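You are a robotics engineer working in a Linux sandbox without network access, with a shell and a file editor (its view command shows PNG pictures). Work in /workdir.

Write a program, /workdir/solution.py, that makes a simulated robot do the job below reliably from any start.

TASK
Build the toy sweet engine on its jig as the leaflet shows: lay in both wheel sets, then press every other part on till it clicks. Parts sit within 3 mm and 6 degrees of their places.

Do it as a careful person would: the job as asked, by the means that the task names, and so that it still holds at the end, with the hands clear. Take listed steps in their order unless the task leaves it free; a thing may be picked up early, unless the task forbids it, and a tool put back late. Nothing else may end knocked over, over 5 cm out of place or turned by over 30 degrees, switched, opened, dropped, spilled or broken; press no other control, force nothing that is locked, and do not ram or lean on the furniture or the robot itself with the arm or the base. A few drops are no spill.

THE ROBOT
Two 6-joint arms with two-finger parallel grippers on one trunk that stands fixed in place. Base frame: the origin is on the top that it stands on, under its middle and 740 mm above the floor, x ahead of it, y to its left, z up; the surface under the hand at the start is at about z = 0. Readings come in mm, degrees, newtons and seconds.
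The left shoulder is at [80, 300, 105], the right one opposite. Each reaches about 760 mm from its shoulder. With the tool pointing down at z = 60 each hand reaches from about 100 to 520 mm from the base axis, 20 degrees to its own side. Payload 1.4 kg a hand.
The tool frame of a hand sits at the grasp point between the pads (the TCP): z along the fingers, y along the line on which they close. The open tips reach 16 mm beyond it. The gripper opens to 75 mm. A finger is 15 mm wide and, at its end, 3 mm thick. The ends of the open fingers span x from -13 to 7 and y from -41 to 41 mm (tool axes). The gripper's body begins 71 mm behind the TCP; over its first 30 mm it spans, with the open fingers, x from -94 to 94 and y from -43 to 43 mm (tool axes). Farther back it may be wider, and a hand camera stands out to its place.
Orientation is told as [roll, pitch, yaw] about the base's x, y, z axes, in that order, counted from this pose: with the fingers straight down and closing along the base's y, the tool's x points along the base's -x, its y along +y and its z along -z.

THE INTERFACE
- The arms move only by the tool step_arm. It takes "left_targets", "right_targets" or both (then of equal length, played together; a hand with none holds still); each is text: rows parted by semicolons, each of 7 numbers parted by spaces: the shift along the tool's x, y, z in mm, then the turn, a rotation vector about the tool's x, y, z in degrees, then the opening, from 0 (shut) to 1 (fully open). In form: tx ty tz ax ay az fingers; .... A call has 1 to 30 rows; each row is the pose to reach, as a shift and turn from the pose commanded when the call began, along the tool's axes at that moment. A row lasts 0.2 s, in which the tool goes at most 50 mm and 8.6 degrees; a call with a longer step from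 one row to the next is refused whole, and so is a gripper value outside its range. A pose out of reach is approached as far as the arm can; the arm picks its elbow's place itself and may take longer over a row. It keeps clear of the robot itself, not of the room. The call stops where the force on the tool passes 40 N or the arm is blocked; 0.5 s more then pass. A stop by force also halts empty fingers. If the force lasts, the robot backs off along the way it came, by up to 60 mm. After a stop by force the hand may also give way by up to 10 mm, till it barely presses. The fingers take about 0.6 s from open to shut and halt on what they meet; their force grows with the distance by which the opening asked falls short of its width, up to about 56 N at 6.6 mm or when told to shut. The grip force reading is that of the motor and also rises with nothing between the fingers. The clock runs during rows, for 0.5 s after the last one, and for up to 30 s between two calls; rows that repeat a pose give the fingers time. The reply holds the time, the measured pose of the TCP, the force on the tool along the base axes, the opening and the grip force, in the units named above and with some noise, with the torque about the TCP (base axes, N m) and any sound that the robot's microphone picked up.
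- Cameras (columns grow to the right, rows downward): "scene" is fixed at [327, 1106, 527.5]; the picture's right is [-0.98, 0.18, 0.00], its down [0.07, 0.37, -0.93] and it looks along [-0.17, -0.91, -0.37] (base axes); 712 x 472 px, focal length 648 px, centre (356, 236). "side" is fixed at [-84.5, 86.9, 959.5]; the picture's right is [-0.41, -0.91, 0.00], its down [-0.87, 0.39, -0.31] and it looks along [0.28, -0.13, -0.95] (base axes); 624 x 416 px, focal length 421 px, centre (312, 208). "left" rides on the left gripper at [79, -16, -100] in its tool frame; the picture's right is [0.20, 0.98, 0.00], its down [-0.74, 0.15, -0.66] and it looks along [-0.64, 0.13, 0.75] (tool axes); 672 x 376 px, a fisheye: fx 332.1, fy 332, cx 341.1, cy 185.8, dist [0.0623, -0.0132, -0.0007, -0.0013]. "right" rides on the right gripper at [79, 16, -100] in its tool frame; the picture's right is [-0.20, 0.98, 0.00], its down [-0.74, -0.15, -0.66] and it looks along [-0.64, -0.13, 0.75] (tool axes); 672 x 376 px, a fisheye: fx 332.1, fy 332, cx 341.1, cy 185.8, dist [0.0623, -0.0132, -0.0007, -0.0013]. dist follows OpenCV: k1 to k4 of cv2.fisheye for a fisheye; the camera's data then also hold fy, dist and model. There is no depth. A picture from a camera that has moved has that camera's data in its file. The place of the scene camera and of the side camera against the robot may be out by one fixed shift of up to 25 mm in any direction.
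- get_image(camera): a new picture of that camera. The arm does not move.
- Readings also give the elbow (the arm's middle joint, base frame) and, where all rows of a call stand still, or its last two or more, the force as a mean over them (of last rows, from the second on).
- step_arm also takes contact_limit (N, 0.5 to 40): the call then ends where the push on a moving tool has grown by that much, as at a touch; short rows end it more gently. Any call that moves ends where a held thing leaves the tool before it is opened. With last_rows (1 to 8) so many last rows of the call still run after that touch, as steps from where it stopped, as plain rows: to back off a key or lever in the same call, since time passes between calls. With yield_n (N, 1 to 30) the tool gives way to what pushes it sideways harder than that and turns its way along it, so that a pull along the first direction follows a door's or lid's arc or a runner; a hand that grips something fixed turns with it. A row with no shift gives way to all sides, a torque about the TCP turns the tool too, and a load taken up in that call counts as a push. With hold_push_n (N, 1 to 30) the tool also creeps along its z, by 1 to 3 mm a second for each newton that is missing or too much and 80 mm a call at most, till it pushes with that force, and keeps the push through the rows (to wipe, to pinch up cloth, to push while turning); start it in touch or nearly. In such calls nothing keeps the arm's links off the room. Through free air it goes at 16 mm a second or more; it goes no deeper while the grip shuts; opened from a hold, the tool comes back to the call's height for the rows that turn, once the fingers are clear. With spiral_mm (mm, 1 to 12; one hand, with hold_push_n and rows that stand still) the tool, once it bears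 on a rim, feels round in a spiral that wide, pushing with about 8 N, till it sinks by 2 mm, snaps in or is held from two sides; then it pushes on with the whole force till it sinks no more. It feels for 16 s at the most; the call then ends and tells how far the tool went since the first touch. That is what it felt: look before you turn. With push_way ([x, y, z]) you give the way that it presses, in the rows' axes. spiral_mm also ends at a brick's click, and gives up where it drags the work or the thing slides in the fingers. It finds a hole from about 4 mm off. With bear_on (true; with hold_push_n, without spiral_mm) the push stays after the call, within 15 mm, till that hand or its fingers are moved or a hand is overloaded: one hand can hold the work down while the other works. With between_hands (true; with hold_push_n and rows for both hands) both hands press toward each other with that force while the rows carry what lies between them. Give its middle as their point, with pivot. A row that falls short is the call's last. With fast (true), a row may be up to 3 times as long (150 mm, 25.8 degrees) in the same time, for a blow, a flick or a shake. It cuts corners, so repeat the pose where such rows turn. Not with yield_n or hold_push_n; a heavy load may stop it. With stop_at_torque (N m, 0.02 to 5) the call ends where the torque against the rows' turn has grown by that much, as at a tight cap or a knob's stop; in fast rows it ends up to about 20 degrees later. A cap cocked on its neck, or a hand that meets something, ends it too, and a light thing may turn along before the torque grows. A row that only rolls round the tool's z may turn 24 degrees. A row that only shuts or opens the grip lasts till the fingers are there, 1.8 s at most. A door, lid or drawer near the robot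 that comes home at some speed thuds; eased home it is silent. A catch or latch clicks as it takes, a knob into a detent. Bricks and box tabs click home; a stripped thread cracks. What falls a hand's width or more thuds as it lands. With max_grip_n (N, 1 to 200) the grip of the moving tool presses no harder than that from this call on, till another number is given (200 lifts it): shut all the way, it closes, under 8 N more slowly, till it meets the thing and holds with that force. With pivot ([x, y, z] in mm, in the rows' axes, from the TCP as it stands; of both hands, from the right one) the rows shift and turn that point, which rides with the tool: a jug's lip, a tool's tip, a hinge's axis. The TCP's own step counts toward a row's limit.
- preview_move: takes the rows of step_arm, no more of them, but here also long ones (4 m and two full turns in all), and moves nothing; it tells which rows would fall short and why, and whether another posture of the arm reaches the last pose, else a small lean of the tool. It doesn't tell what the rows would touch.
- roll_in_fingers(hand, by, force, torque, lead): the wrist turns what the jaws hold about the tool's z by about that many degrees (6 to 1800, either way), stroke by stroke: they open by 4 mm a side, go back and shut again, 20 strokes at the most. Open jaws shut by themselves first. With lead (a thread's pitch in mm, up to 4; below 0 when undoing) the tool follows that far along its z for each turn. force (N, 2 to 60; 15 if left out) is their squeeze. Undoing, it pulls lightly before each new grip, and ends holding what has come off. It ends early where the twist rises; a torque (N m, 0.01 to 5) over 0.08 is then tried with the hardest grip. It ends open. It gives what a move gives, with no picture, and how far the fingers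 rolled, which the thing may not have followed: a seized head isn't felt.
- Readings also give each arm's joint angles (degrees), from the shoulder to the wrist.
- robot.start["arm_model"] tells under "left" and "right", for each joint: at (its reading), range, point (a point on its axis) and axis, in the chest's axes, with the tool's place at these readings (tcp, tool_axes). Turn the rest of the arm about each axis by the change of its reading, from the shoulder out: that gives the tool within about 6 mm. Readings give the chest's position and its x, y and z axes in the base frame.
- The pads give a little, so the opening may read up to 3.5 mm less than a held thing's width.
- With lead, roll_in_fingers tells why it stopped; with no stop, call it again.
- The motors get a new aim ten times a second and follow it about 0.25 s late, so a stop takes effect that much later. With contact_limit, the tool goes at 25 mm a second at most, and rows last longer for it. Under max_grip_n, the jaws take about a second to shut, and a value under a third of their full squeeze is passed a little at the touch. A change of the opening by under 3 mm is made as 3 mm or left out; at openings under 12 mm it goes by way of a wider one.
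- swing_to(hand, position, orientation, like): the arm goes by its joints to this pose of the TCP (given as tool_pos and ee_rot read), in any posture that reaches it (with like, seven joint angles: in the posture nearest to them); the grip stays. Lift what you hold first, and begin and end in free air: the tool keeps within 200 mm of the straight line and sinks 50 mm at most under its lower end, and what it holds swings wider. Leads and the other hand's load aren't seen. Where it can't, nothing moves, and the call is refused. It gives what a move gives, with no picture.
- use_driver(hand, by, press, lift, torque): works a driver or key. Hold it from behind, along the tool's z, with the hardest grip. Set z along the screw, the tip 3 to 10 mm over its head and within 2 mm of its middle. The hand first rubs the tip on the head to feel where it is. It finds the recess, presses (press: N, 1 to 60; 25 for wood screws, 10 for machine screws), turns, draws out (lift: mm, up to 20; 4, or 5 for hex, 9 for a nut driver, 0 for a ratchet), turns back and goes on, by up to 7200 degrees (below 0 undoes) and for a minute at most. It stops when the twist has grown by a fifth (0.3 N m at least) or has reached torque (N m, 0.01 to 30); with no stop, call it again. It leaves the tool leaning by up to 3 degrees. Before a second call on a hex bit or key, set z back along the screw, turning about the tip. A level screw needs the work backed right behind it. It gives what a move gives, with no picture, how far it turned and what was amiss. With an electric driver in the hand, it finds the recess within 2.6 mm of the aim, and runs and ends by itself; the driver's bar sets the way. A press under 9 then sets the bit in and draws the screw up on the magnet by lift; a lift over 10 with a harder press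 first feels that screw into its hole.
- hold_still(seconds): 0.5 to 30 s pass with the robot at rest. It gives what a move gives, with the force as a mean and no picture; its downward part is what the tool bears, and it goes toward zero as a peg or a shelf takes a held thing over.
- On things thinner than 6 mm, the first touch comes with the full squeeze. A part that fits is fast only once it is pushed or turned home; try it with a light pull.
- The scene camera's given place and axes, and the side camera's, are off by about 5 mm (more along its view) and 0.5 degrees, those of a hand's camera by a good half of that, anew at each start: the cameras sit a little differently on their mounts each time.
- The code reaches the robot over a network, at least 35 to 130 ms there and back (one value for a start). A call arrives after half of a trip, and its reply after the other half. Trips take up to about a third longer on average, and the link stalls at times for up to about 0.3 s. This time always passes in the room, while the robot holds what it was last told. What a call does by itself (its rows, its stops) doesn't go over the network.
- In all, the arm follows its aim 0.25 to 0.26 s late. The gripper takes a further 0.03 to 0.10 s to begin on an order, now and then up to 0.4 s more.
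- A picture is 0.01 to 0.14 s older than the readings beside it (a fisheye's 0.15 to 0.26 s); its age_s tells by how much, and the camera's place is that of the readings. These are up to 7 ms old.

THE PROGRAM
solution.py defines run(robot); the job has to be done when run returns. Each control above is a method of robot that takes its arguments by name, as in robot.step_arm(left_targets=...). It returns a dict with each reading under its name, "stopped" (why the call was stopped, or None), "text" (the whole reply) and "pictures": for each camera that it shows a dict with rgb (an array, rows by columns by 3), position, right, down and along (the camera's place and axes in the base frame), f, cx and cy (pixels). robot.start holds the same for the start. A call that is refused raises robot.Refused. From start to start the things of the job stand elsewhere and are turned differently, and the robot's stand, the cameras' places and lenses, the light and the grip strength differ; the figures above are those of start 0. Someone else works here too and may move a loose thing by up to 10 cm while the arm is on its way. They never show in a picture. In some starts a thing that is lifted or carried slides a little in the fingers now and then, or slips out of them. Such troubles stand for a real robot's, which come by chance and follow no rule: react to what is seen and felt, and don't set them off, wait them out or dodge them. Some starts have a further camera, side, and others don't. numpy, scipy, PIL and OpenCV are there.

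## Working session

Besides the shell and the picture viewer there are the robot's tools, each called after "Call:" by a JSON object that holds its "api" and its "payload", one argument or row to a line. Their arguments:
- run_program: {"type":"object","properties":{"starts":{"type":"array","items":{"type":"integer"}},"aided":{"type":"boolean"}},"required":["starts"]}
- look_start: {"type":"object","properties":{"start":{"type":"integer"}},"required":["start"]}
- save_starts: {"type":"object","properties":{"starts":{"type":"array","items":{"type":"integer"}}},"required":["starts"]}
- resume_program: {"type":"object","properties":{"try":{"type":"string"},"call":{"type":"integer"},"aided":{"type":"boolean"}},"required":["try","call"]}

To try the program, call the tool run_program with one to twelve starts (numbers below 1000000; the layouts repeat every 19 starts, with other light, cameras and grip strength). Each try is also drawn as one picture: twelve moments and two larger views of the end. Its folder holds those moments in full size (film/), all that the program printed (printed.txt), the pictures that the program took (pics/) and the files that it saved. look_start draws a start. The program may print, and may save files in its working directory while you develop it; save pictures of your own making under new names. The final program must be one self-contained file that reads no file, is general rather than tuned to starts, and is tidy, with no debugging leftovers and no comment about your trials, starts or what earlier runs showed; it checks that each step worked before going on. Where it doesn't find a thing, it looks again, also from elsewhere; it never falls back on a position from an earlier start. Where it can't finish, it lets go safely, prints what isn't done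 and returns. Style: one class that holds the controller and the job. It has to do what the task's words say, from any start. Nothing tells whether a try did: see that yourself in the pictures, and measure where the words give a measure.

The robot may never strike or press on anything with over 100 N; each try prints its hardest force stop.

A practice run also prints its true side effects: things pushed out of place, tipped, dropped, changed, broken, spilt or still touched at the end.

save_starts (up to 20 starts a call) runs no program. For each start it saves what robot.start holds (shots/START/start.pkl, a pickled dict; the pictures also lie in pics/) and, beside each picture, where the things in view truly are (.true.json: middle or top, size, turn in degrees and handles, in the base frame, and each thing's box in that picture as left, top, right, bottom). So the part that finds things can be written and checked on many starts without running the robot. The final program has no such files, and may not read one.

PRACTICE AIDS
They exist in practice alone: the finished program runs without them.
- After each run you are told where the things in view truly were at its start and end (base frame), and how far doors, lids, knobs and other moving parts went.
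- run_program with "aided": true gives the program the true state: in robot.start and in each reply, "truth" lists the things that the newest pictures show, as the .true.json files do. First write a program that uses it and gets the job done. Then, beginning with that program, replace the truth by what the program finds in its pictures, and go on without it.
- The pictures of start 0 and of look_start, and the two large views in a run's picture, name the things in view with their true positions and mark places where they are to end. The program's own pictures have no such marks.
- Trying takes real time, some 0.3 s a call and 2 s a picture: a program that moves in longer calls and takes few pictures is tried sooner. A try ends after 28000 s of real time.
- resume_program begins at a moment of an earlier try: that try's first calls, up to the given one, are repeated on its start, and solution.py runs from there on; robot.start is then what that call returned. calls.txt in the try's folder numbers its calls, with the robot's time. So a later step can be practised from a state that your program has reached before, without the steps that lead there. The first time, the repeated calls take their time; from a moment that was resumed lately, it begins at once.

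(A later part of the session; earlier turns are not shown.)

```bash
cd /workdir && cat src/e_belief.py
```

```text
# ---------------------------------------------------------------- the controller

# Spreads of a pose (three shifts, three turns), in the axes of what it rests on.
ANYWHERE = (25, 25, 0.3, 0.3, 0.3, 20)
NUDGED = (3, 3, 0.3, 0.3, 0.3, 6)
IN_THE_JIG = (0.5, 0.7, 0.3, 0.1, 0.1, 0.6)
JOSTLED = (0.2, 0.4, 0, 0, 0, 0.5)
IN_THE_SLOTS = (0.5, 0.7, 0.3, 0.3, 0.1, 2)
SEATED = (0.25, 0.25, 0.3, 0.3, 0.2, 0.3)
IN_THE_FINGERS = (0.3, 0.1, 0.3, 0.5, 1, 0.5)
SLID = (2.5, 0.2, 2.5, 1.5, 8, 1.5)
MODEL_ERROR = np.square([0.12, 0.12, 0.12, 0.15, 0.15, 0.15])
BELIEVED = 0.5
PULSE_SCATTER = np.array([0.06, 0.22, 0.22, 0.12, 0.18, 0.12])
REGRASP_COST = 4
GRIP = 30
PROBING_FORCE, PRESSING_FORCE = 8, 35
PEG_HEIGHT, SLOT_DEPTH = 6, 9
# The survey: how far the arm is swung outward, how far the hand is rolled, and which way its camera faces.
SWEEP = [(-60, 27, -88), (-35, 27, -88), (-10, 27, -88), (-60, -20, 88), (-35, -5, 88), (-10, -5, 88), (15, -5, 88), (45, -20, 88),
         (105, 5, -88), (75, 20, -88), (45, 5, -88), (20, 27, -88), (0, 0, -88)]
# Where to aim beside the seat, try by try, along and across the fingers.
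SEARCH = [(0, 0), (0, 0), (1.2, 0), (-1.2, 0), (0, 1.2), (0, -1.2), (2.2, 0), (-2.2, 0)]


class EngineBuilder:
    """Keeps the estimate of arms and parts, moves the arms and does the job."""

    def __init__(self, robot):
        self.robot = robot
        ends = np.cumsum([36] * len(HANDS) + [6] * len(SHAPES))
        self.block = {name: slice(end - (36 if name in HANDS else 6), end) for name, end in zip([*HANDS, *SHAPES], ends)}
        means, spreads = (np.concatenate(column) for column in zip(*ARM_ERRORS.values()))
        self.state = np.r_[means, means, np.zeros(6 * len(SHAPES))]
        self.covariance = np.diag(np.r_[spreads, spreads, np.ones(6 * len(SHAPES))] ** 2)
        self.things, self.arms, self.clicks = {}, {}, 0
        self.votes, self.table_seen = np.zeros((3, len(VOXELS)), bool), np.zeros(FLOOR.shape[:2], bool)
        for hand in HANDS:
            tool = self.tool_reading(robot.start, hand)
            q = backward(inv(shoulder(hand)) @ tool)
            self.arms[hand] = Record(q=q, aim=q, lag=np.zeros(6), opening=1.0, table=None, gap=robot.start[hand + "_finger_gap"],
                                     friction=np.c_[FRICTION, np.tile([0.16, 0, 0], (6, 1))], stiction=np.full(6, 0.15),
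                                     friction_spread=np.tile(np.diag([0.2, 0.06, 0.05, 0.2]) ** 2, (6, 1, 1)), avoid=[],
                                     mount=inv(tool) @ camera_pose(robot.start["pictures"][hand]))
            self.anchor(hand, tool[:3, 3])

    # ------------------------------------------------------------ where things are

    @staticmethod
    def tool_reading(reply, hand):
        roll, pitch, yaw = reply[hand + "_ee_rot"]
        return shift(*reply[hand + "_tool_pos"]) @ turn("z", yaw) @ turn("y", pitch) @ turn("x", roll) @ DOWN

    def errors(self, hand, state=None):
        values = (self.state if state is None else state)[..., self.block[hand]]
        return Record(**{name: values[..., 6 * k:6 * k + 6] for k, name in enumerate(ARM_ERRORS)})

    def tool(self, hand, state=None, q=None):
        """The tool's true pose at the present or at given joint readings."""
        arm, error = self.arms[hand], self.errors(hand, state)
        q = arm.q if q is None else q
        torque = gravity_torque(q) - GAIN * (arm.aim - arm.q)
        true = q + error.offset + error.flex * torque + error.play * arm.lag + error.wander
        return shoulder(hand) @ twist(error.stand) @ forward(true)

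    def camera(self, hand, state=None):
        return self.tool(hand, state) @ self.arms[hand].mount @ twist(self.errors(hand, state).camera)

    def joints_for(self, hand, tool):
        """The joint readings at which the tool truly has a pose; for many poses, without the arm's flex."""
        error = self.errors(hand)
        q = backward(inv(shoulder(hand) @ twist(error.stand)) @ tool) - error.offset
        if tool.ndim == 2:
            q = q - error.play * self.arms[hand].lag - error.wander
            q = q - error.flex * gravity_torque(q)
        return q

    def frame(self, name, state=None):
        """The pose of a thing, a hand, a finger (hand, side) or the table (None)."""
        state = self.state if state is None else state
        if name is None:
            return np.eye(4)
        if name in HANDS:
            return self.tool(name, state)
        if isinstance(name, tuple):
            return self.tool(name[0], state) @ shift(y=name[1] * self.arms[name[0]].gap / 2)
        thing = self.things[name]
        return self.frame(thing.parent, state) @ thing.anchor @ twist(state[..., self.block[name]]) @ thing.rest

    def place(self, name, parent, local, spread, face=0):
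        """Starts the estimate of a thing afresh, at a pose relative to what it rests on."""
        anchor, block = shift(*carry(local, SHAPES[name].centre)), self.block[name]
        self.things[name] = Record(parent=parent, anchor=anchor, rest=inv(anchor) @ local, face=face, merit=BELIEVED, doubts=0)
        self.state[block], self.covariance[block], self.covariance[:, block] = 0, 0, 0
        self.loosen(name, spread)

    def lose(self, name, near):
        """Keeps no more of a part than where to begin the search for it."""
        self.place(name, None, shift(*near[:2]), ANYWHERE)
        self.things[name].doubts = 1

    def loosen(self, name, spread):
        axis = np.r_[0, 0, 0, self.things[name].rest[:3, :3] @ SHAPES[name].axis]
        visible = np.eye(6) - np.outer(axis, axis)
        self.covariance[self.block[name], self.block[name]] += visible @ np.diag(np.square(spread)) @ visible

    def middle(self, name):
        return carry(self.frame(name), SHAPES[name].centre)

    def loose(self):
        return [name for name in PARTS if name in self.things and self.things[name].parent is None]

    def probes(self):
        """The state, followed by copies that each differ a little in one entry."""
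        return self.state + 1e-3 * np.eye(len(self.state) + 1, len(self.state), -1)

    def anchor(self, hand, position):
        """Tells the filter that the fingertips start near their reading, however far the hand is turned from its own."""
        places = self.tool(hand, self.probes())[:, :3, 3]
        jacobian = (places[1:] - places[0]).T / 1e-3
        gain = self.covariance @ jacobian.T @ inv(jacobian @ self.covariance @ jacobian.T + 2.5 ** 2 * np.eye(3))
        self.state += gain @ (position - places[0])
        self.covariance -= gain @ jacobian @ self.covariance

    def hand_over(self, name, parent, spread):
        """Lets a thing ride on another parent from now on, keeping what is known of it."""
        probes, block, face = self.probes(), self.block[name], self.things[name].face
        local = inv(self.frame(parent, probes)) @ self.frame(name, probes)
        covariance = self.covariance.copy()
        self.place(name, parent, local[0], spread, face)
        jacobian, thing = np.eye(len(self.state)), self.things[name]
        jacobian[block] = untwist(inv(thing.anchor) @ local[1:] @ inv(thing.rest)).T / 1e-3
        self.covariance = jacobian @ covariance @ jacobian.T
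        self.loosen(name, spread)

    def note_joints(self, hand, q, passed=()):
        """Takes in new joint readings: the links trail in their play, and the small errors wander."""
        arm, first = self.arms[hand], self.block[hand].start + 6 * list(ARM_ERRORS).index("wander")
        link = arm.q + PLAY * arm.lag
        for motor in [*passed, q]:
            link = np.clip(link, motor - PLAY, motor + PLAY)
        lag, kept, block = (link - q) / PLAY, np.exp(-np.abs(q - arm.q) / 6), slice(first, first + 6)
        self.state[block] *= kept
        self.covariance[block] *= kept[:, None]
        self.covariance[:, block] *= kept
        fresh = np.square(ARM_ERRORS["wander"][1]) * (1 - kept ** 2) + (0.03 * (lag - arm.lag)) ** 2
        self.covariance[block, block] += np.diag(fresh)
        arm.q, arm.lag = q, lag

    # ------------------------------------------------------------ seeing

    def sight(self, hand, names):
        """Things as (shape, pose in the hand's camera), and how their poses change with the state."""
        probes = self.probes()
        eye, items, rows = inv(self.camera(hand, probes)), [], []
        for name in names:
            model, poses = FINGERS[name[1]] if isinstance(name, tuple) else SHAPES[name], eye @ self.frame(name, probes)
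            items.append((model, poses[0]))
            centred = poses @ shift(*model.centre)
            rows.append(untwist(inv(centred[0]) @ centred[1:]).T / 1e-3)
        return items, np.vstack(rows)

    def scenery(self, hand, without=()):
        """All that is known, as items in the hand's camera."""
        eye = inv(self.camera(hand))
        items = [(SHAPES[name], eye @ self.frame(name)) for name, thing in self.things.items()
                 if name not in without and not thing.doubts]
        items += [(FINGERS[side], eye @ self.frame((hand, side))) for side in BOTH if (hand, side) not in without]
        return items + [(RAIL, eye @ self.tool(hand))]

    def fit(self, view, names, reach=None, without=()):
        """Fits things to a picture without believing it yet."""
        items, jacobian = self.sight(view.hand, names)
        spread = jacobian @ self.covariance @ jacobian.T + np.diag(np.tile(MODEL_ERROR, len(names)))
        if reach is None:
            sizes = np.sqrt(np.diag(spread)).reshape(-1, 2, 3).max(2)
            reach = max(2.5 * view.lens["f"] * (size[0] + np.radians(size[1]) * model.radius) / norm(carry(pose, model.centre))
                        for size, (model, pose) in zip(sizes, items))
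        others = self.scenery(view.hand, [*names, *without])
        expected, (items, fits) = items, align(view, items, others, spread, reach)
        for k, ((model, pose), fit) in enumerate(zip(items, fits)):
            patch = window_round(view, carry(pose, model.centre), 1.15 * model.radius)
            explained, borne_out, fit.shown = overlap(patch, items[k], cast(items[:k] + items[k + 1:] + others, patch.rays))
            fit.pose, fit.merit, fit.presence = pose, explained * np.sqrt(fit.found), borne_out * np.sqrt(fit.found)
            fit.good = fit.presence > 0.42 and fit.length > 8
            apart, own = untwist(shift(*-model.centre) @ inv(expected[k][1]) @ pose @ shift(*model.centre)), slice(6 * k, 6 * k + 6)
            fit.surprise = apart @ np.linalg.solve(np.eye(6) + fit.information @ spread[own, own], fit.information @ apart)
        return dict(zip(names, fits))

    def absorb(self, hand, fits):
        """The filter's update with fitted poses."""
        prior, noise = self.state.copy(), np.diag(np.tile(MODEL_ERROR, len(fits)))
        information = block_diag(*[fit.information for fit in fits.values()])
        gradient = np.concatenate([fit.gradient for fit in fits.values()])
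        for _ in range(3):
            items, jacobian = self.sight(hand, list(fits))
            apart = np.concatenate([untwist(shift(*-model.centre) @ inv(fit.pose) @ pose @ shift(*model.centre))
                                    for fit, (model, pose) in zip(fits.values(), items)]) + jacobian @ (prior - self.state)
            spread = jacobian @ self.covariance @ jacobian.T + noise
            gain = self.covariance @ jacobian.T @ inv(np.eye(len(noise)) + information @ spread)
            self.state = prior + gain @ (gradient - information @ apart)
        self.covariance -= gain @ information @ jacobian @ self.covariance
        self.covariance = (self.covariance + self.covariance.T) / 2

    def allow_slide(self, view, name):
        """Frees the estimate of a held part if the picture shows that it has moved in the fingers."""
        fast, covariance = self.fit(view, [name])[name], self.covariance.copy()
        self.loosen(name, SLID)
        slid = self.fit(view, [name])[name]
        if not slid.good or slid.merit < fast.merit + (-0.03 if fast.surprise > 20 else 0.1):
            self.covariance = covariance

    def in_view(self, view, name):
        middle = carry(inv(self.camera(view.hand)), self.middle(name))
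        margin = view.lens["f"] * SHAPES[name].radius / norm(middle) * 0.6
        return norm(middle) < 520 and middle[2] > 0 and np.all(np.abs(project(view.lens, middle) - view.size / 2) < view.size / 2 + margin)

    def vague(self, view, name):
        """Whether a thing's place in the picture is too uncertain for its edges to be told apart."""
        jacobian = self.sight(view.hand, [name])[1][:3]
        return np.trace(jacobian @ self.covariance @ jacobian.T) > 9 ** 2

    def track(self, view):
        """Updates the known things in view; gives the fits of all that were tried."""
        names = [name for name in self.things if self.in_view(view, name)]
        for name in sorted(names, key=lambda name: -SHAPES[name].radius):
            find = self.things[name].parent is None and self.vague(view, name) and self.search(view, name, self.middle(name))
            if find:
                self.recognise(view, name, find)
        names = [name for name in names if not self.vague(view, name)]
        if not names:
            return {}
        for name in self.held(view.hand):
            self.allow_slide(view, name)
        fits = self.fit(view, names)
        good = [name for name, fit in fits.items() if fit.good]
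        if good:
            self.absorb(view.hand, fits if len(good) == len(names) else self.fit(view, good))
        for name, fit in fits.items():
            thing = self.things[name]
            if fit.shown > 0.55 and fit.length > 12:
                thing.doubts = 0 if fit.good else thing.doubts + 1
                thing.merit += 0.5 * (fit.merit - thing.merit)
        return fits

    def guess(self, name, face, pose):
        """Assumes a thing at a pose on the table; the jig brings the chassis along."""
        self.place(name, None, pose, ANYWHERE, face)
        if name == "jig":
            self.place("chassis", "jig", np.eye(4), IN_THE_JIG)
        return [name, "chassis"] if name == "jig" else [name]

    def search(self, view, name, around):
        """The pose on the table at which a thing fits a picture best, if it fits anywhere."""
        kind, camera, own = KINDS[name], self.camera(view.hand), [name, "chassis"] if name == "jig" else [name]
        others = self.scenery(view.hand, own)
        hidden = silhouettes(view, [item for item in others if item[0] is not JIG], 3)
        saved, best = (self.state, self.covariance, self.things), None
        for direction in colour_seeds(view, camera, kind, hidden):
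            if around is not None and norm(on_level(camera, direction, 10)[:2] - around[:2]) > 150:
                continue
            candidates = rough_poses(view, camera, kind, direction, others)
            for rough, face, pose in candidates:
                if rough < max(0.35, 0.75 * candidates[0][0]):
                    break
                self.state, self.covariance, self.things = (copy.copy(entry) for entry in saved)
                fits = self.fit(view, self.guess(name, face, pose), 14 if kind.shape.radius > 50 else 8)
                merit, shown = np.mean([(fit.merit, fit.shown) for fit in fits.values()], 0)
                if shown > 0.6 and merit > BELIEVED and (best is None or merit > best.merit):
                    best = Record(merit=merit, face=face, pose=pose, fits=fits)
        self.state, self.covariance, self.things = saved
        return best

    def spot(self, view, name, around):
        """Searches a picture for a thing, and believes a find that fits better than the present estimate."""
        best = self.search(view, name, around)
        if best is None:
            return
        old = self.things.get(name)
        if old is not None:
            fit = view.fits.get(name)
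            if best.merit < (fit.merit if fit is not None and fit.shown > 0.55 else min(old.merit, 0.68) * (old.doubts == 0)) + 0.04:
                return
        if old is None or old.parent is not None or not self.recognise(view, name, best):
            self.guess(name, best.face, best.pose)
            self.absorb(view.hand, best.fits)
        self.things[name].merit, self.things[name].doubts = best.merit, 0
        view.fits.update(best.fits)
        for other in self.loose():
            if other != name and norm(self.middle(other) - self.middle(name)) < 14:
                del self.things[other]

    def recognise(self, view, name, find):
        """Takes a find as a sighting of the unmoved thing if the present uncertainty allows that."""
        (item,), jacobian = self.sight(view.hand, [name])
        spread = jacobian @ self.covariance @ jacobian.T + np.diag([1.0, 1, 1, 9, 9, 9])
        centre = shift(*SHAPES[name].centre)
        for symmetry in symmetries(KINDS[name], self.frame(name)):
            apart = untwist(inv(item[1] @ symmetry @ centre) @ find.fits[name].pose @ centre)
            if find.face == self.things[name].face and apart @ inv(spread) @ apart < 20:
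                self.things[name].rest = self.things[name].rest @ symmetry
                self.absorb(view.hand, find.fits)
                return True
        return False

    def look(self, hand, wanted=(), around=None, fingers=False):
        """Takes a picture with a hand's camera, follows the known things and searches for the wanted ones.
        A search round a place also minds other parts that may have been moved there."""
        arm, picture = self.arms[hand], self.robot.get_image(camera=hand)["pictures"][hand]
        self.note_joints(hand, backward(inv(shoulder(hand)) @ camera_pose(picture) @ inv(arm.mount)))
        view = prepare(picture, arm.table)
        view.hand, arm.table = hand, view.table
        if fingers:
            self.absorb(hand, self.fit(view, [(hand, side) for side in BOTH]))
        view.fits = self.track(view)
        for name in wanted:
            self.spot(view, name, around)
        for name in [] if around is None else self.loose():
            unseen = name in self.things and name not in wanted and not self.shows(view, name)
            if unseen and norm(self.middle(name) - around) < 200:
                self.spot(view, name, self.middle(name))
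        return view

    @staticmethod
    def shows(view, name):
        return name in view.fits and view.fits[name].good

    def carve(self, view):
        """Space through which the bare table shows is free; other unexplained pixels speak for an obstacle."""
        cameras = self.camera(view.hand, self.probes())
        points, leans = carry(inv(cameras[0]), VOXELS), (cameras[1:, 2, :3] - cameras[0, 2, :3]) / 1e-3
        rows = np.flatnonzero(points[:, 2] > 20)
        pixels = np.rint(project(view.lens, points[rows])).astype(int)
        inside = (pixels >= 0).all(1) & (pixels < view.size).all(1)
        rows, (u, v) = rows[inside], pixels[inside].T
        scenery, size = self.scenery(view.hand), 5 * view.lens["f"] / norm(points[rows], axis=1)
        own, known = silhouettes(view, scenery[-3:], 12), silhouettes(view, scenery[:-3], 10)
        bare = (view.labels == TABLE) & ~own
        depth = [cv2.distanceTransform(mask.astype(np.uint8), cv2.DIST_L2, 3)[v, u] for mask in (bare, bare | known, bare | known | own)]
        self.votes[:, rows] |= [depth[0] > size, (depth[1] > size) & ~own[v, u], depth[2] < size]
        ground = rows[(depth[0] > size) & (rows % len(VOXEL_LEVELS) == 0)]
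        blur = np.sqrt(np.trace(leans.T @ self.covariance @ leans)) * norm(points[ground], axis=1) ** 2 / cameras[0, 2, 3]
        self.table_seen.flat[ground[blur < 12] // len(VOXEL_LEVELS)] = True

    def walls(self):
        return WALL_HEIGHT * beyond(self.table_seen)

    def free_space(self, without=()):
        """The ceilings over all that stands on the table, but for the named and the held things."""
        free, explained, blocked = self.votes.reshape(3, *FLOOR.shape[:2], -1)
        free = free | (explained & ~blocked)
        heights = np.where(free.any(2), VOXEL_LEVELS[free.argmax(2)] - 3, VOXEL_LEVELS[-1]).astype(np.float32)
        x, y = FLOOR[..., 0], FLOOR[..., 1]
        heights[(x < 90) | ((x < 150) & (np.abs(np.abs(y) - 300) < 130)) | (np.hypot(x, y) < 125)] = 0
        heights *= binary_opening(heights > 0, np.ones((2, 2)))
        leaflet = binary_dilation(binary_opening(heights > 0, np.ones((12, 16))), np.ones((5, 7))) & (heights > 0)
        inside = 10 * cv2.distanceTransform((heights > 0).astype(np.uint8), cv2.DIST_L2, 3)
        heights = np.minimum(heights, np.where(leaflet, 10 * LEAFLET_SLOPE * leaflet.cumsum(0), CLUTTER_HEIGHT + (inside / 5) ** 2))
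        solids = [carry(self.frame(name), corners) for name, thing in self.things.items()
                  if name not in without and thing.parent not in HANDS for corners in SHAPES[name].solids]
        return ceilings(np.maximum(heights, self.walls()), OWN_BODY + solids)
```

```bash
cd /workdir && cat src/a_geometry.py && sed -n 60,154p src/b_models.py
```

```text
"""Builds the toy sweet engine on its jig.

The hand cameras fit edge models of the parts to their pictures. One Kalman filter turns these fits into
the poses of the parts and into a calibration of both arms. A planner takes each part to its seat, by way
of the table where it has to be stood up, turned or passed to the other arm.

Units are mm, degrees and newtons. Poses are 4 x 4 matrices; the table is the plane z = 0.
"""
import copy
from contextlib import suppress
from types import SimpleNamespace as Record

import cv2
import numpy as np
from numpy.linalg import inv, norm
from scipy.linalg import block_diag
from scipy.ndimage import binary_dilation, binary_opening, label
from scipy.spatial import ConvexHull
from scipy.spatial.transform import Rotation


# ---------------------------------------------------------------- poses

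def shift(x=0.0, y=0.0, z=0.0):
    x, y, z = np.broadcast_arrays(x, y, z)
    pose = np.zeros(x.shape + (4, 4)) + np.eye(4)
    pose[..., 0, 3], pose[..., 1, 3], pose[..., 2, 3] = x, y, z
    return pose


def turn(axis, degrees):
    angle, i, j = np.radians(degrees), ("xyz".index(axis) + 1) % 3, ("xyz".index(axis) + 2) % 3
    pose = np.zeros(np.shape(angle) + (4, 4)) + np.eye(4)
    pose[..., i, i] = pose[..., j, j] = np.cos(angle)
    pose[..., j, i], pose[..., i, j] = np.sin(angle), -np.sin(angle)
    return pose


def twist(step):
    """The pose made of a shift and a rotation vector."""
    step = np.asarray(step, float)
    pose = shift(step[..., 0], step[..., 1], step[..., 2])
    rotation = Rotation.from_rotvec(np.radians(step[..., 3:].reshape(-1, 3)))
    pose[..., :3, :3] = rotation.as_matrix().reshape(step.shape[:-1] + (3, 3))
    return pose


def untwist(pose):
    vector = Rotation.from_matrix(pose[..., :3, :3].reshape(-1, 3, 3)).as_rotvec(degrees=True)
    return np.concatenate([pose[..., :3, 3], vector.reshape(pose.shape[:-2] + (3,))], -1)


def carry(pose, points):
    """Points as seen from outside the pose; many poses give one set of points each."""
    origin = pose[:3, 3] if pose.ndim == 2 else pose[..., None, :3, 3]
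    return points @ np.swapaxes(pose[..., :3, :3], -1, -2) + origin


def lattice(*axes):
    return np.stack(np.meshgrid(*axes, indexing="ij"), -1).reshape(-1, len(axes)).astype(float)


# ---------------------------------------------------------------- the arms

HANDS = ("left", "right")
SIDE = {"left": 1, "right": -1}
OTHER = {"left": "right", "right": "left"}
PARKED = {hand: np.array([20.0 * SIDE[hand], -25, 85, 85, 0, 0]) for hand in HANDS}
UPPER_ARM, FOREARM, ELBOW_BEND, WRIST_DROP = 264.0, 252.24, 13.76, 74.0
DOWN = turn("y", 180)
GRIPPER = DOWN @ shift(44, 0, 166.3)
JOINT_LOW = np.array([-140, -60, 28, -88, -88, -118.0])
JOINT_HIGH = np.array([140, 110, 168, 88, 88, 118.0])
GAIN = np.array([1.4, 1.4, 1.4, 0.175, 0.175, 0.175])  # N m for each degree that a joint trails its command
FRICTION = np.array([0.45, 0.45, 0.45, 0.8, 0.8, 0.8])
PLAY = np.array([0.17, 1.5, 1.5, 1.5, 1.5, 2])  # half the travel over which a joint's play changes sides

# What may be wrong with an arm's readings: six numbers each, as prior mean and spread.
ARM_ERRORS = {
    "offset": (np.zeros(6), [0.6, 0.6, 0.6, 3, 2.5, 3]),
    "flex": ([0, 0.06, 0.04, 0.5, 0.7, 0.15], [0.001, 0.05, 0.08, 0.4, 0.5, 0.3]),
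    "play": ([0.16, 0, 0, 0.1, 0.1, 0.3], [0.06, 0.03, 0.03, 0.1, 0.1, 0.2]),
    "wander": (np.zeros(6), [0.06, 0.06, 0.06, 0.2, 0.2, 0.3]),
    "stand": ([0, 0, 0, 0, -0.8, 0], [30, 10, 10, 0.4, 0.5, 0.001]),
    "camera": (np.zeros(6), [3, 3, 4, 0.3, 0.3, 0.3]),
}


def shoulder(hand):
    return shift(60, 300 * SIDE[hand], 105)


def links(q):
    """Frames of the elbow, the two wrist pivots and the tool, seen from the shoulder."""
    elbow = turn("z", q[..., 0]) @ shift(20) @ turn("y", q[..., 1]) @ shift(z=UPPER_ARM)
    pitch = elbow @ turn("y", q[..., 2] - ELBOW_BEND) @ shift(z=FOREARM)
    roll = pitch @ turn("y", q[..., 3] + ELBOW_BEND - 180) @ shift(z=-WRIST_DROP)
    return elbow, pitch, roll, roll @ turn("x", -q[..., 4]) @ turn("z", -q[..., 5]) @ GRIPPER


def forward(q):
    return links(q)[-1]


def backward(tool):
    """Joint angles for a tool pose seen from the shoulder; out of reach gives a straight elbow."""
    wrist = tool @ inv(GRIPPER)
    x, y, z = np.moveaxis(wrist[..., :3, 3], -1, 0)
    azimuth = np.arctan2(y, x)
    m = turn("z", -np.degrees(azimuth)) @ wrist
    pitch = np.arctan2(m[..., 0, 2], m[..., 2, 2])
    out, up = np.hypot(x, y) - 20 + WRIST_DROP * np.sin(pitch), z + WRIST_DROP * np.cos(pitch)
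    bend = np.arccos(np.clip((out ** 2 + up ** 2 - UPPER_ARM ** 2 - FOREARM ** 2) / (2 * UPPER_ARM * FOREARM), -1, 1))
    lean = np.arctan2(out, up) - np.arctan2(FOREARM * np.sin(bend), UPPER_ARM + FOREARM * np.cos(bend))
    bend = bend + np.radians(ELBOW_BEND)
    return np.degrees(np.stack([azimuth, lean, bend, (pitch - lean - bend + 2 * np.pi) % (2 * np.pi) - np.pi,
                                np.arcsin(np.clip(m[..., 1, 2], -1, 1)), -np.arctan2(m[..., 1, 0], m[..., 1, 1])], -1))


def slack(q):
    """How far the joints are from their nearest limit."""
    return np.minimum(q - JOINT_LOW, JOINT_HIGH - q).min(-1)


def shoulder_step(q, depth):
    """The turn of the shoulder that lowers the tool by so much."""
    return np.degrees(depth / (norm(forward(q)[..., :2, 3], axis=-1) - 20))[..., None] * np.eye(6)[1]


def softness(q):
    """How many mm the tool gives way for each newton that pushes it up."""
    heights = forward(q + 0.01 * np.eye(7, 6, -1))[:, 2, 3]
    return np.degrees((((heights[1:] - heights[0]) / 0.01) ** 2 / GAIN).sum()) / 1000


def raised(q, height, inward=0.0):
    """The posture with the tool higher up; it keeps its orientation as far as the wrist allows."""
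    tool = forward(q)
    back = -inward * tool[..., :2, 3] / norm(tool[..., :2, 3], axis=-1, keepdims=True)
    upright = backward(shift(back[..., 0], back[..., 1], height) @ tool)
    upright[..., 2] = np.maximum(upright[..., 2], np.minimum(q[..., 2], JOINT_LOW[2] + 2))
    swung = q - shoulder_step(q, height)
    share = np.clip((np.maximum(q[..., 3], 84) - q[..., 3]) / np.maximum(upright[..., 3] - q[..., 3], 1e-6), 0, 1)
    share = np.where(upright[..., 3] <= 84, 1, share)
    return swung + share[..., None] * (upright - swung)


def gravity_torque(q):
    elbow, pitch, roll, tool = links(q + 0.01 * np.eye(7, 6, -1))
    heights = [frame[:, 2, 3] for frame in (elbow, pitch, roll, tool @ shift(-35, 0, -85))]
    energy = np.array([1.2, 0.72, 0.62, 0.75]) @ heights * 9.81e-3
    return (energy[0] - energy[1:]) / np.radians(0.01)


def drag_terms(q, way):
    """What a joint's trailing is made of: plain friction, friction under load, sag and a constant."""
    load = gravity_torque(q) / GAIN
    return np.stack(np.broadcast_arrays(way, way * np.abs(load), load, 1), -1)


def hand_points(gap, stroke=0):
    """Points on the fingers, and points on the rest of the hand, in the tool frame.
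    With a stroke, the fingers fill the room that they cross in closing by so much."""
    levels = [(16, -4.5, 0, 3), (11, -9.5, 0, 3.8), (6, -14, 0, 4.6), (-2, -21, 0.3, 6), (-11, -29.5, 0.7, 7.6),
              (-23, -40, 1.4, 12.5), (-35, -50, 2.1, 17.5)]
    fingers = [(x, side * (gap / 2 + y), z) for z, back, inner, outer in levels for side in (-1, 1)
               for x in np.linspace(back, 6.4, 3) for y in (inner - stroke / 2, outer)]
    rail = lattice([-62, -28, 7], [-gap / 2 - 23, 0, gap / 2 + 23], [-50])
    body = lattice([-94, -45, 10], [-43, -15, 15, 43], [-68, -95])
    camera = lattice([50, 94], [-40, 0, 40], [-80, -115])
    motors = lattice([-80, -8], [-36, 36], [-140, -190])
    return np.array(fingers), np.vstack([rail, body, camera, motors])


    centre = (corners.min(0) + corners.max(0)) / 2
    return Record(solids=[c for _, c in solids], planes=planes, colours=colours, middles=middles,
                  radii=np.array([norm(c - m, axis=1).max() for (_, c), m in zip(solids, middles)]),
                  points=rows[:, :3], spans=rows[:, 3:6], normals=(rows[:, 6:9], rows[:, 9:12]), sharp=rows[:, 12] < 0.88,
                  corners=corners, centre=centre, radius=norm(corners - centre, axis=1).max(), axis=np.array(axis))


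def slot_wall(x, side):
    return [(x + side * 3.25, 18), (x + side * 3.25, 26), (x + side * 5.15, 28)]


def window(side, half):
    outline = [(0.86, 25.1), (8.6, 25.1), (10.6, 26.1), (11.6, 28.1), (11.6, 37.7), (10.6, 39.7), (8.6, 40.7), (0.86, 40.7)]
    return prism(WHITE, "y", (side * 15.87, side * 15.93), [(half * x, z) for x, z in outline])


def finger(side):
    levels = [(16.16, -4.45, 6.29, -0.1, 2.89), (6.7, -13.68, 6.45, -0.1, 4.47), (-11.16, -29.53, 6.54, 0.71, 7.57),
              (-48, -62.05, 6.64, 2.93, 22.8)]
    rings = [lattice((back, front), (side * inner, side * outer), [z]) for z, back, front, inner, outer in levels]
    return shape((BLACK, np.vstack(rings[:3])), (BLACK, np.vstack(rings[2:])), lowest=-44)


FINGERS = {side: finger(side) for side in BOTH}
RAIL = shape(box(BLACK, (-60, 10), (-65, 65), (-90, -48)))

# Every part's x points to the rear of the finished engine, and its z up from its underside.
JIG = shape(box(GREY, (-104.6, 99.6), (-44.7, 44.7), (0, 5)), box(GREY, (-80.6, 66.3), (-11, 11), (5, 14)),
            *[box(GREY, (-17.75, 17.75), (s * 15.9, s * 20.6), (5, 20.3)) for s in BOTH],
            *[box(GREY, xs, (-11.8, 11.8), (5, 18.3)) for xs in ((66.3, 73.5), (-87.8, -80.6))])
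CHASSIS = shape(box(BLACK, (-66, 66), (-15, 15), (14, 19)),
                prism(BLACK, "y", (-15, 15), slot_wall(-40, 1) + slot_wall(40, -1)),
                *[prism(BLACK, "y", (-15, 15), slot_wall(s * 40, s) + [(s * 66, 18), (s * 66, 28)]) for s in BOTH],
                peg(BLACK, (-18, 0), 4, 28), peg(BLACK, (18, 0), 2.8, 28),
                prism(YELLOW, "y", (-15, 15), [(-66, 14), (-66, 27.3), (-66.2, 27.3), (-80.2, 16.5), (-80.2, 14)]))
WHEELS = shape(disc(BLACK, "y", (0, 0), 2.5, (-18.5, 18.5)),
               *[disc(colour, "y", (0, 0), radius, (s * inner, s * outer), sides) for s in BOTH for colour, radius, inner, outer, sides
                 in ((BLUE, 14, 18.5, 23.55, 32), (YELLOW, 6, 23.55, 24.5, 16), (BLACK, 5, 16.2, 18.5, 16))], axis=(0, 1, 0))
DECK = shape(box(RED, (-67.9, 67.9), (-17, 17), (0, 8.9)), hole(RED_HOLE, (-18, 0), 4.5, 8.9), hole(RED_HOLE, (18, 0), 3.3, 8.9),
             peg(RED, (-52, 0), 4, 8.9), *[peg(RED, at, 2.75, 8.9) for at in ((-6, 0), (25, 9), (25, -9), (56, 7), (56, -7))])
BOILER = shape(box(GREEN, (-34.2, 33.85), (-10.75, 10.75), (0, 8.1)), box(GREEN, (-33, 32.65), (-7, 7), (34.8, 38.8)),
               disc(GREEN, "x", (0, 21.9), 14.9, (28.8, 33.85), 32), disc(BLACK, "x", (0, 21.9), 14.9, (-34.2, -27), 32),
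               disc(SWEETS, "x", (0, 21.9), 14.4, (-27, 28.8), 32), disc(YELLOW, "x", (0, 21.9), 4.6, (-36.2, -34.2)),
               peg(GREEN, (-22.2, 0), 3.45, 38.8), peg(GREEN, (9.9, 0), 2.75, 38.8),
               hole(GREEN_HOLE, (-22.2, 0), 4.5, 0), hole(GREEN_HOLE, (23.8, 0), 3.3, 0))
CAB = shape(box(BLUE, (-17.8, 17.8), (-15.9, 15.9), (0, 45.8)), *[peg(BLUE, (0, s * 10.4), 2.75, 45.9) for s in BOTH],
            *[hole(BLUE_HOLE, (0, s * 9), 3.3, 0) for s in BOTH], *[window(s, half) for s in BOTH for half in BOTH],
            *[box(YELLOW, (-13.6, 13.6), (s * 15.87, s * 15.93), (15.65, 17.85)) for s in BOTH])
BUNKER = shape(box(ORANGE, (-10.4, 10.4), (-15.9, 15.9), (0, 22.6)), *[hole(ORANGE_HOLE, (0, s * 7), 3.3, 0) for s in BOTH],
               *[lathe(BLACK, "z", at, [(22.6, 4), (24.7, 3), (26.15, 1)], 12) for at in lattice((-4.7, 4.7), (-9.2, 0, 9.2))])
ROOF = shape(prism(RED, "x", (-21.45, 21.45), [(s * y, z) for s in BOTH for y, z in ((18.95, 0), (18.95, 7.85), (14.1, 12.95))]))
CHIMNEY = shape(disc(BLACK, "z", (0, 0), 6.85, (0, 17.2), 24),
                lathe(BLACK, "z", (0, 0), [(17.2, 6.85), (24.8, 10.5), (26.8, 10.5)]), axis=(0, 0, 1))
DOME = shape(lathe(YELLOW, "z", (0, 0), [(0, 7.5)] + [(11.7 + 7.35 * np.sin(a), 7.5 * np.cos(a)) for a in np.radians(range(0, 90, 20))]),
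             hole(ORANGE_HOLE, (0, 0), 3.3, 0), axis=(0, 0, 1))


def part(model, colour, order, base, seat, tilts, grips, spare_grips=()):
    """A kind of part. order: its symmetry about z. tilts: how it may rest on the table besides upright.
    grips: closing axis, width, the point between the pads, and how far the tips pass that point.
    Spare grips only serve to move it about the table."""
    faces = []
    for axis, angle in [("x", 0)] + tilts:
        tilted = turn(axis, angle) @ shift(*-model.centre)
        faces.append(shift(z=-carry(tilted, model.corners)[:, 2].min()) @ tilted)
    coloured = np.vstack([corners for corners, own in zip(model.solids, model.colours) if own == colour])
    key = (coloured.min(0) + coloured.max(0)) / 2
    return Record(shape=model, colour=colour, key=key, key_radius=norm(coloured - key, axis=1).max(), order=order,
                  base=base, seat=seat, faces=faces, grips=[*grips, *spare_grips], seating_grips=len(grips))


# In the leaflet's order; each seat is a pose in the frame of what the part goes on.
WHEEL_GRIPS = [("y", 49, (0, 0, 0), 6)], [("x", 28, (0, 21, 0), 6)]
PARTS = {
    "front wheels": part(WHEELS, BLUE, 2, "chassis", shift(-40, 0, 21.5), [], *WHEEL_GRIPS),
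    "rear wheels": part(WHEELS, BLUE, 2, "chassis", shift(40, 0, 21.5), [], *WHEEL_GRIPS),
    "deck": part(DECK, RED, 1, "chassis", shift(0, 0, 28), [],
                 [("y", 34, (0, 0, 4.5), 2.5)], [("y", 34, (s * 40, 0, 4.5), 2.5) for s in BOTH]),
    "boiler": part(BOILER, GREEN, 1, "deck", shift(-29.8, 0, 9), [("x", a) for a in (80, -80, 101, -101)],
                   [("y", 29, (0, 0, 22), 7)], [("x", 70, (-1.2, 0, 22), 8), ("z", 39, (-6, 0, 19.4), 7)]),
    "cab": part(CAB, BLUE, 2, "deck", shift(25, 0, 9), [("x", 90), ("y", 90)],
                [("y", 32, (0, 0, 35), 8), ("x", 36, (0, 0, 23), 8)], [("z", 52, (0, 10.4, 25.9), 8)]),
    "bunker": part(BUNKER, ORANGE, 2, "deck", shift(56, 0, 9), [("y", 90), ("x", 90), ("x", 180)],
                   [("y", 32, (0, 0, 13), 4.5)], [("x", 21, (0, 0, 12), 5), ("z", 26, (0, 0, 13.1), 6)]),
    "roof": part(ROOF, RED, 2, "cab", shift(0, 0, 46), [("y", 90), ("x", 180)],
                 [("y", 38, (0, 0, 4.5), 2.5), ("x", 43, (0, 0, 5), 3)]),
    "chimney": part(CHIMNEY, BLACK, 24, "boiler", shift(-22.2, 0, 39), [("x", 81.6), ("x", 180)],
                    [("x", 21, (0, 0, 25), 4.5)], [("x", 14, (0, 0, 8), 3), ("z", 27, (0, 0, 13.4), 2)]),
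    "dome": part(DOME, YELLOW, 24, "boiler", shift(9.9, 0, 39), [("x", 90)],
                 [("x", 15, (0, 0, 7), 3)], [("z", 19, (0, 0, 9.5), 4)]),
}
KINDS = {"jig": part(shape(*zip([*JIG.colours, *CHASSIS.colours], JIG.solids + CHASSIS.solids)), YELLOW, 1, None, None, [], []), **PARTS}
SHAPES = {"chassis": CHASSIS, "jig": JIG, **{name: kind.shape for name, kind in PARTS.items()}}
```

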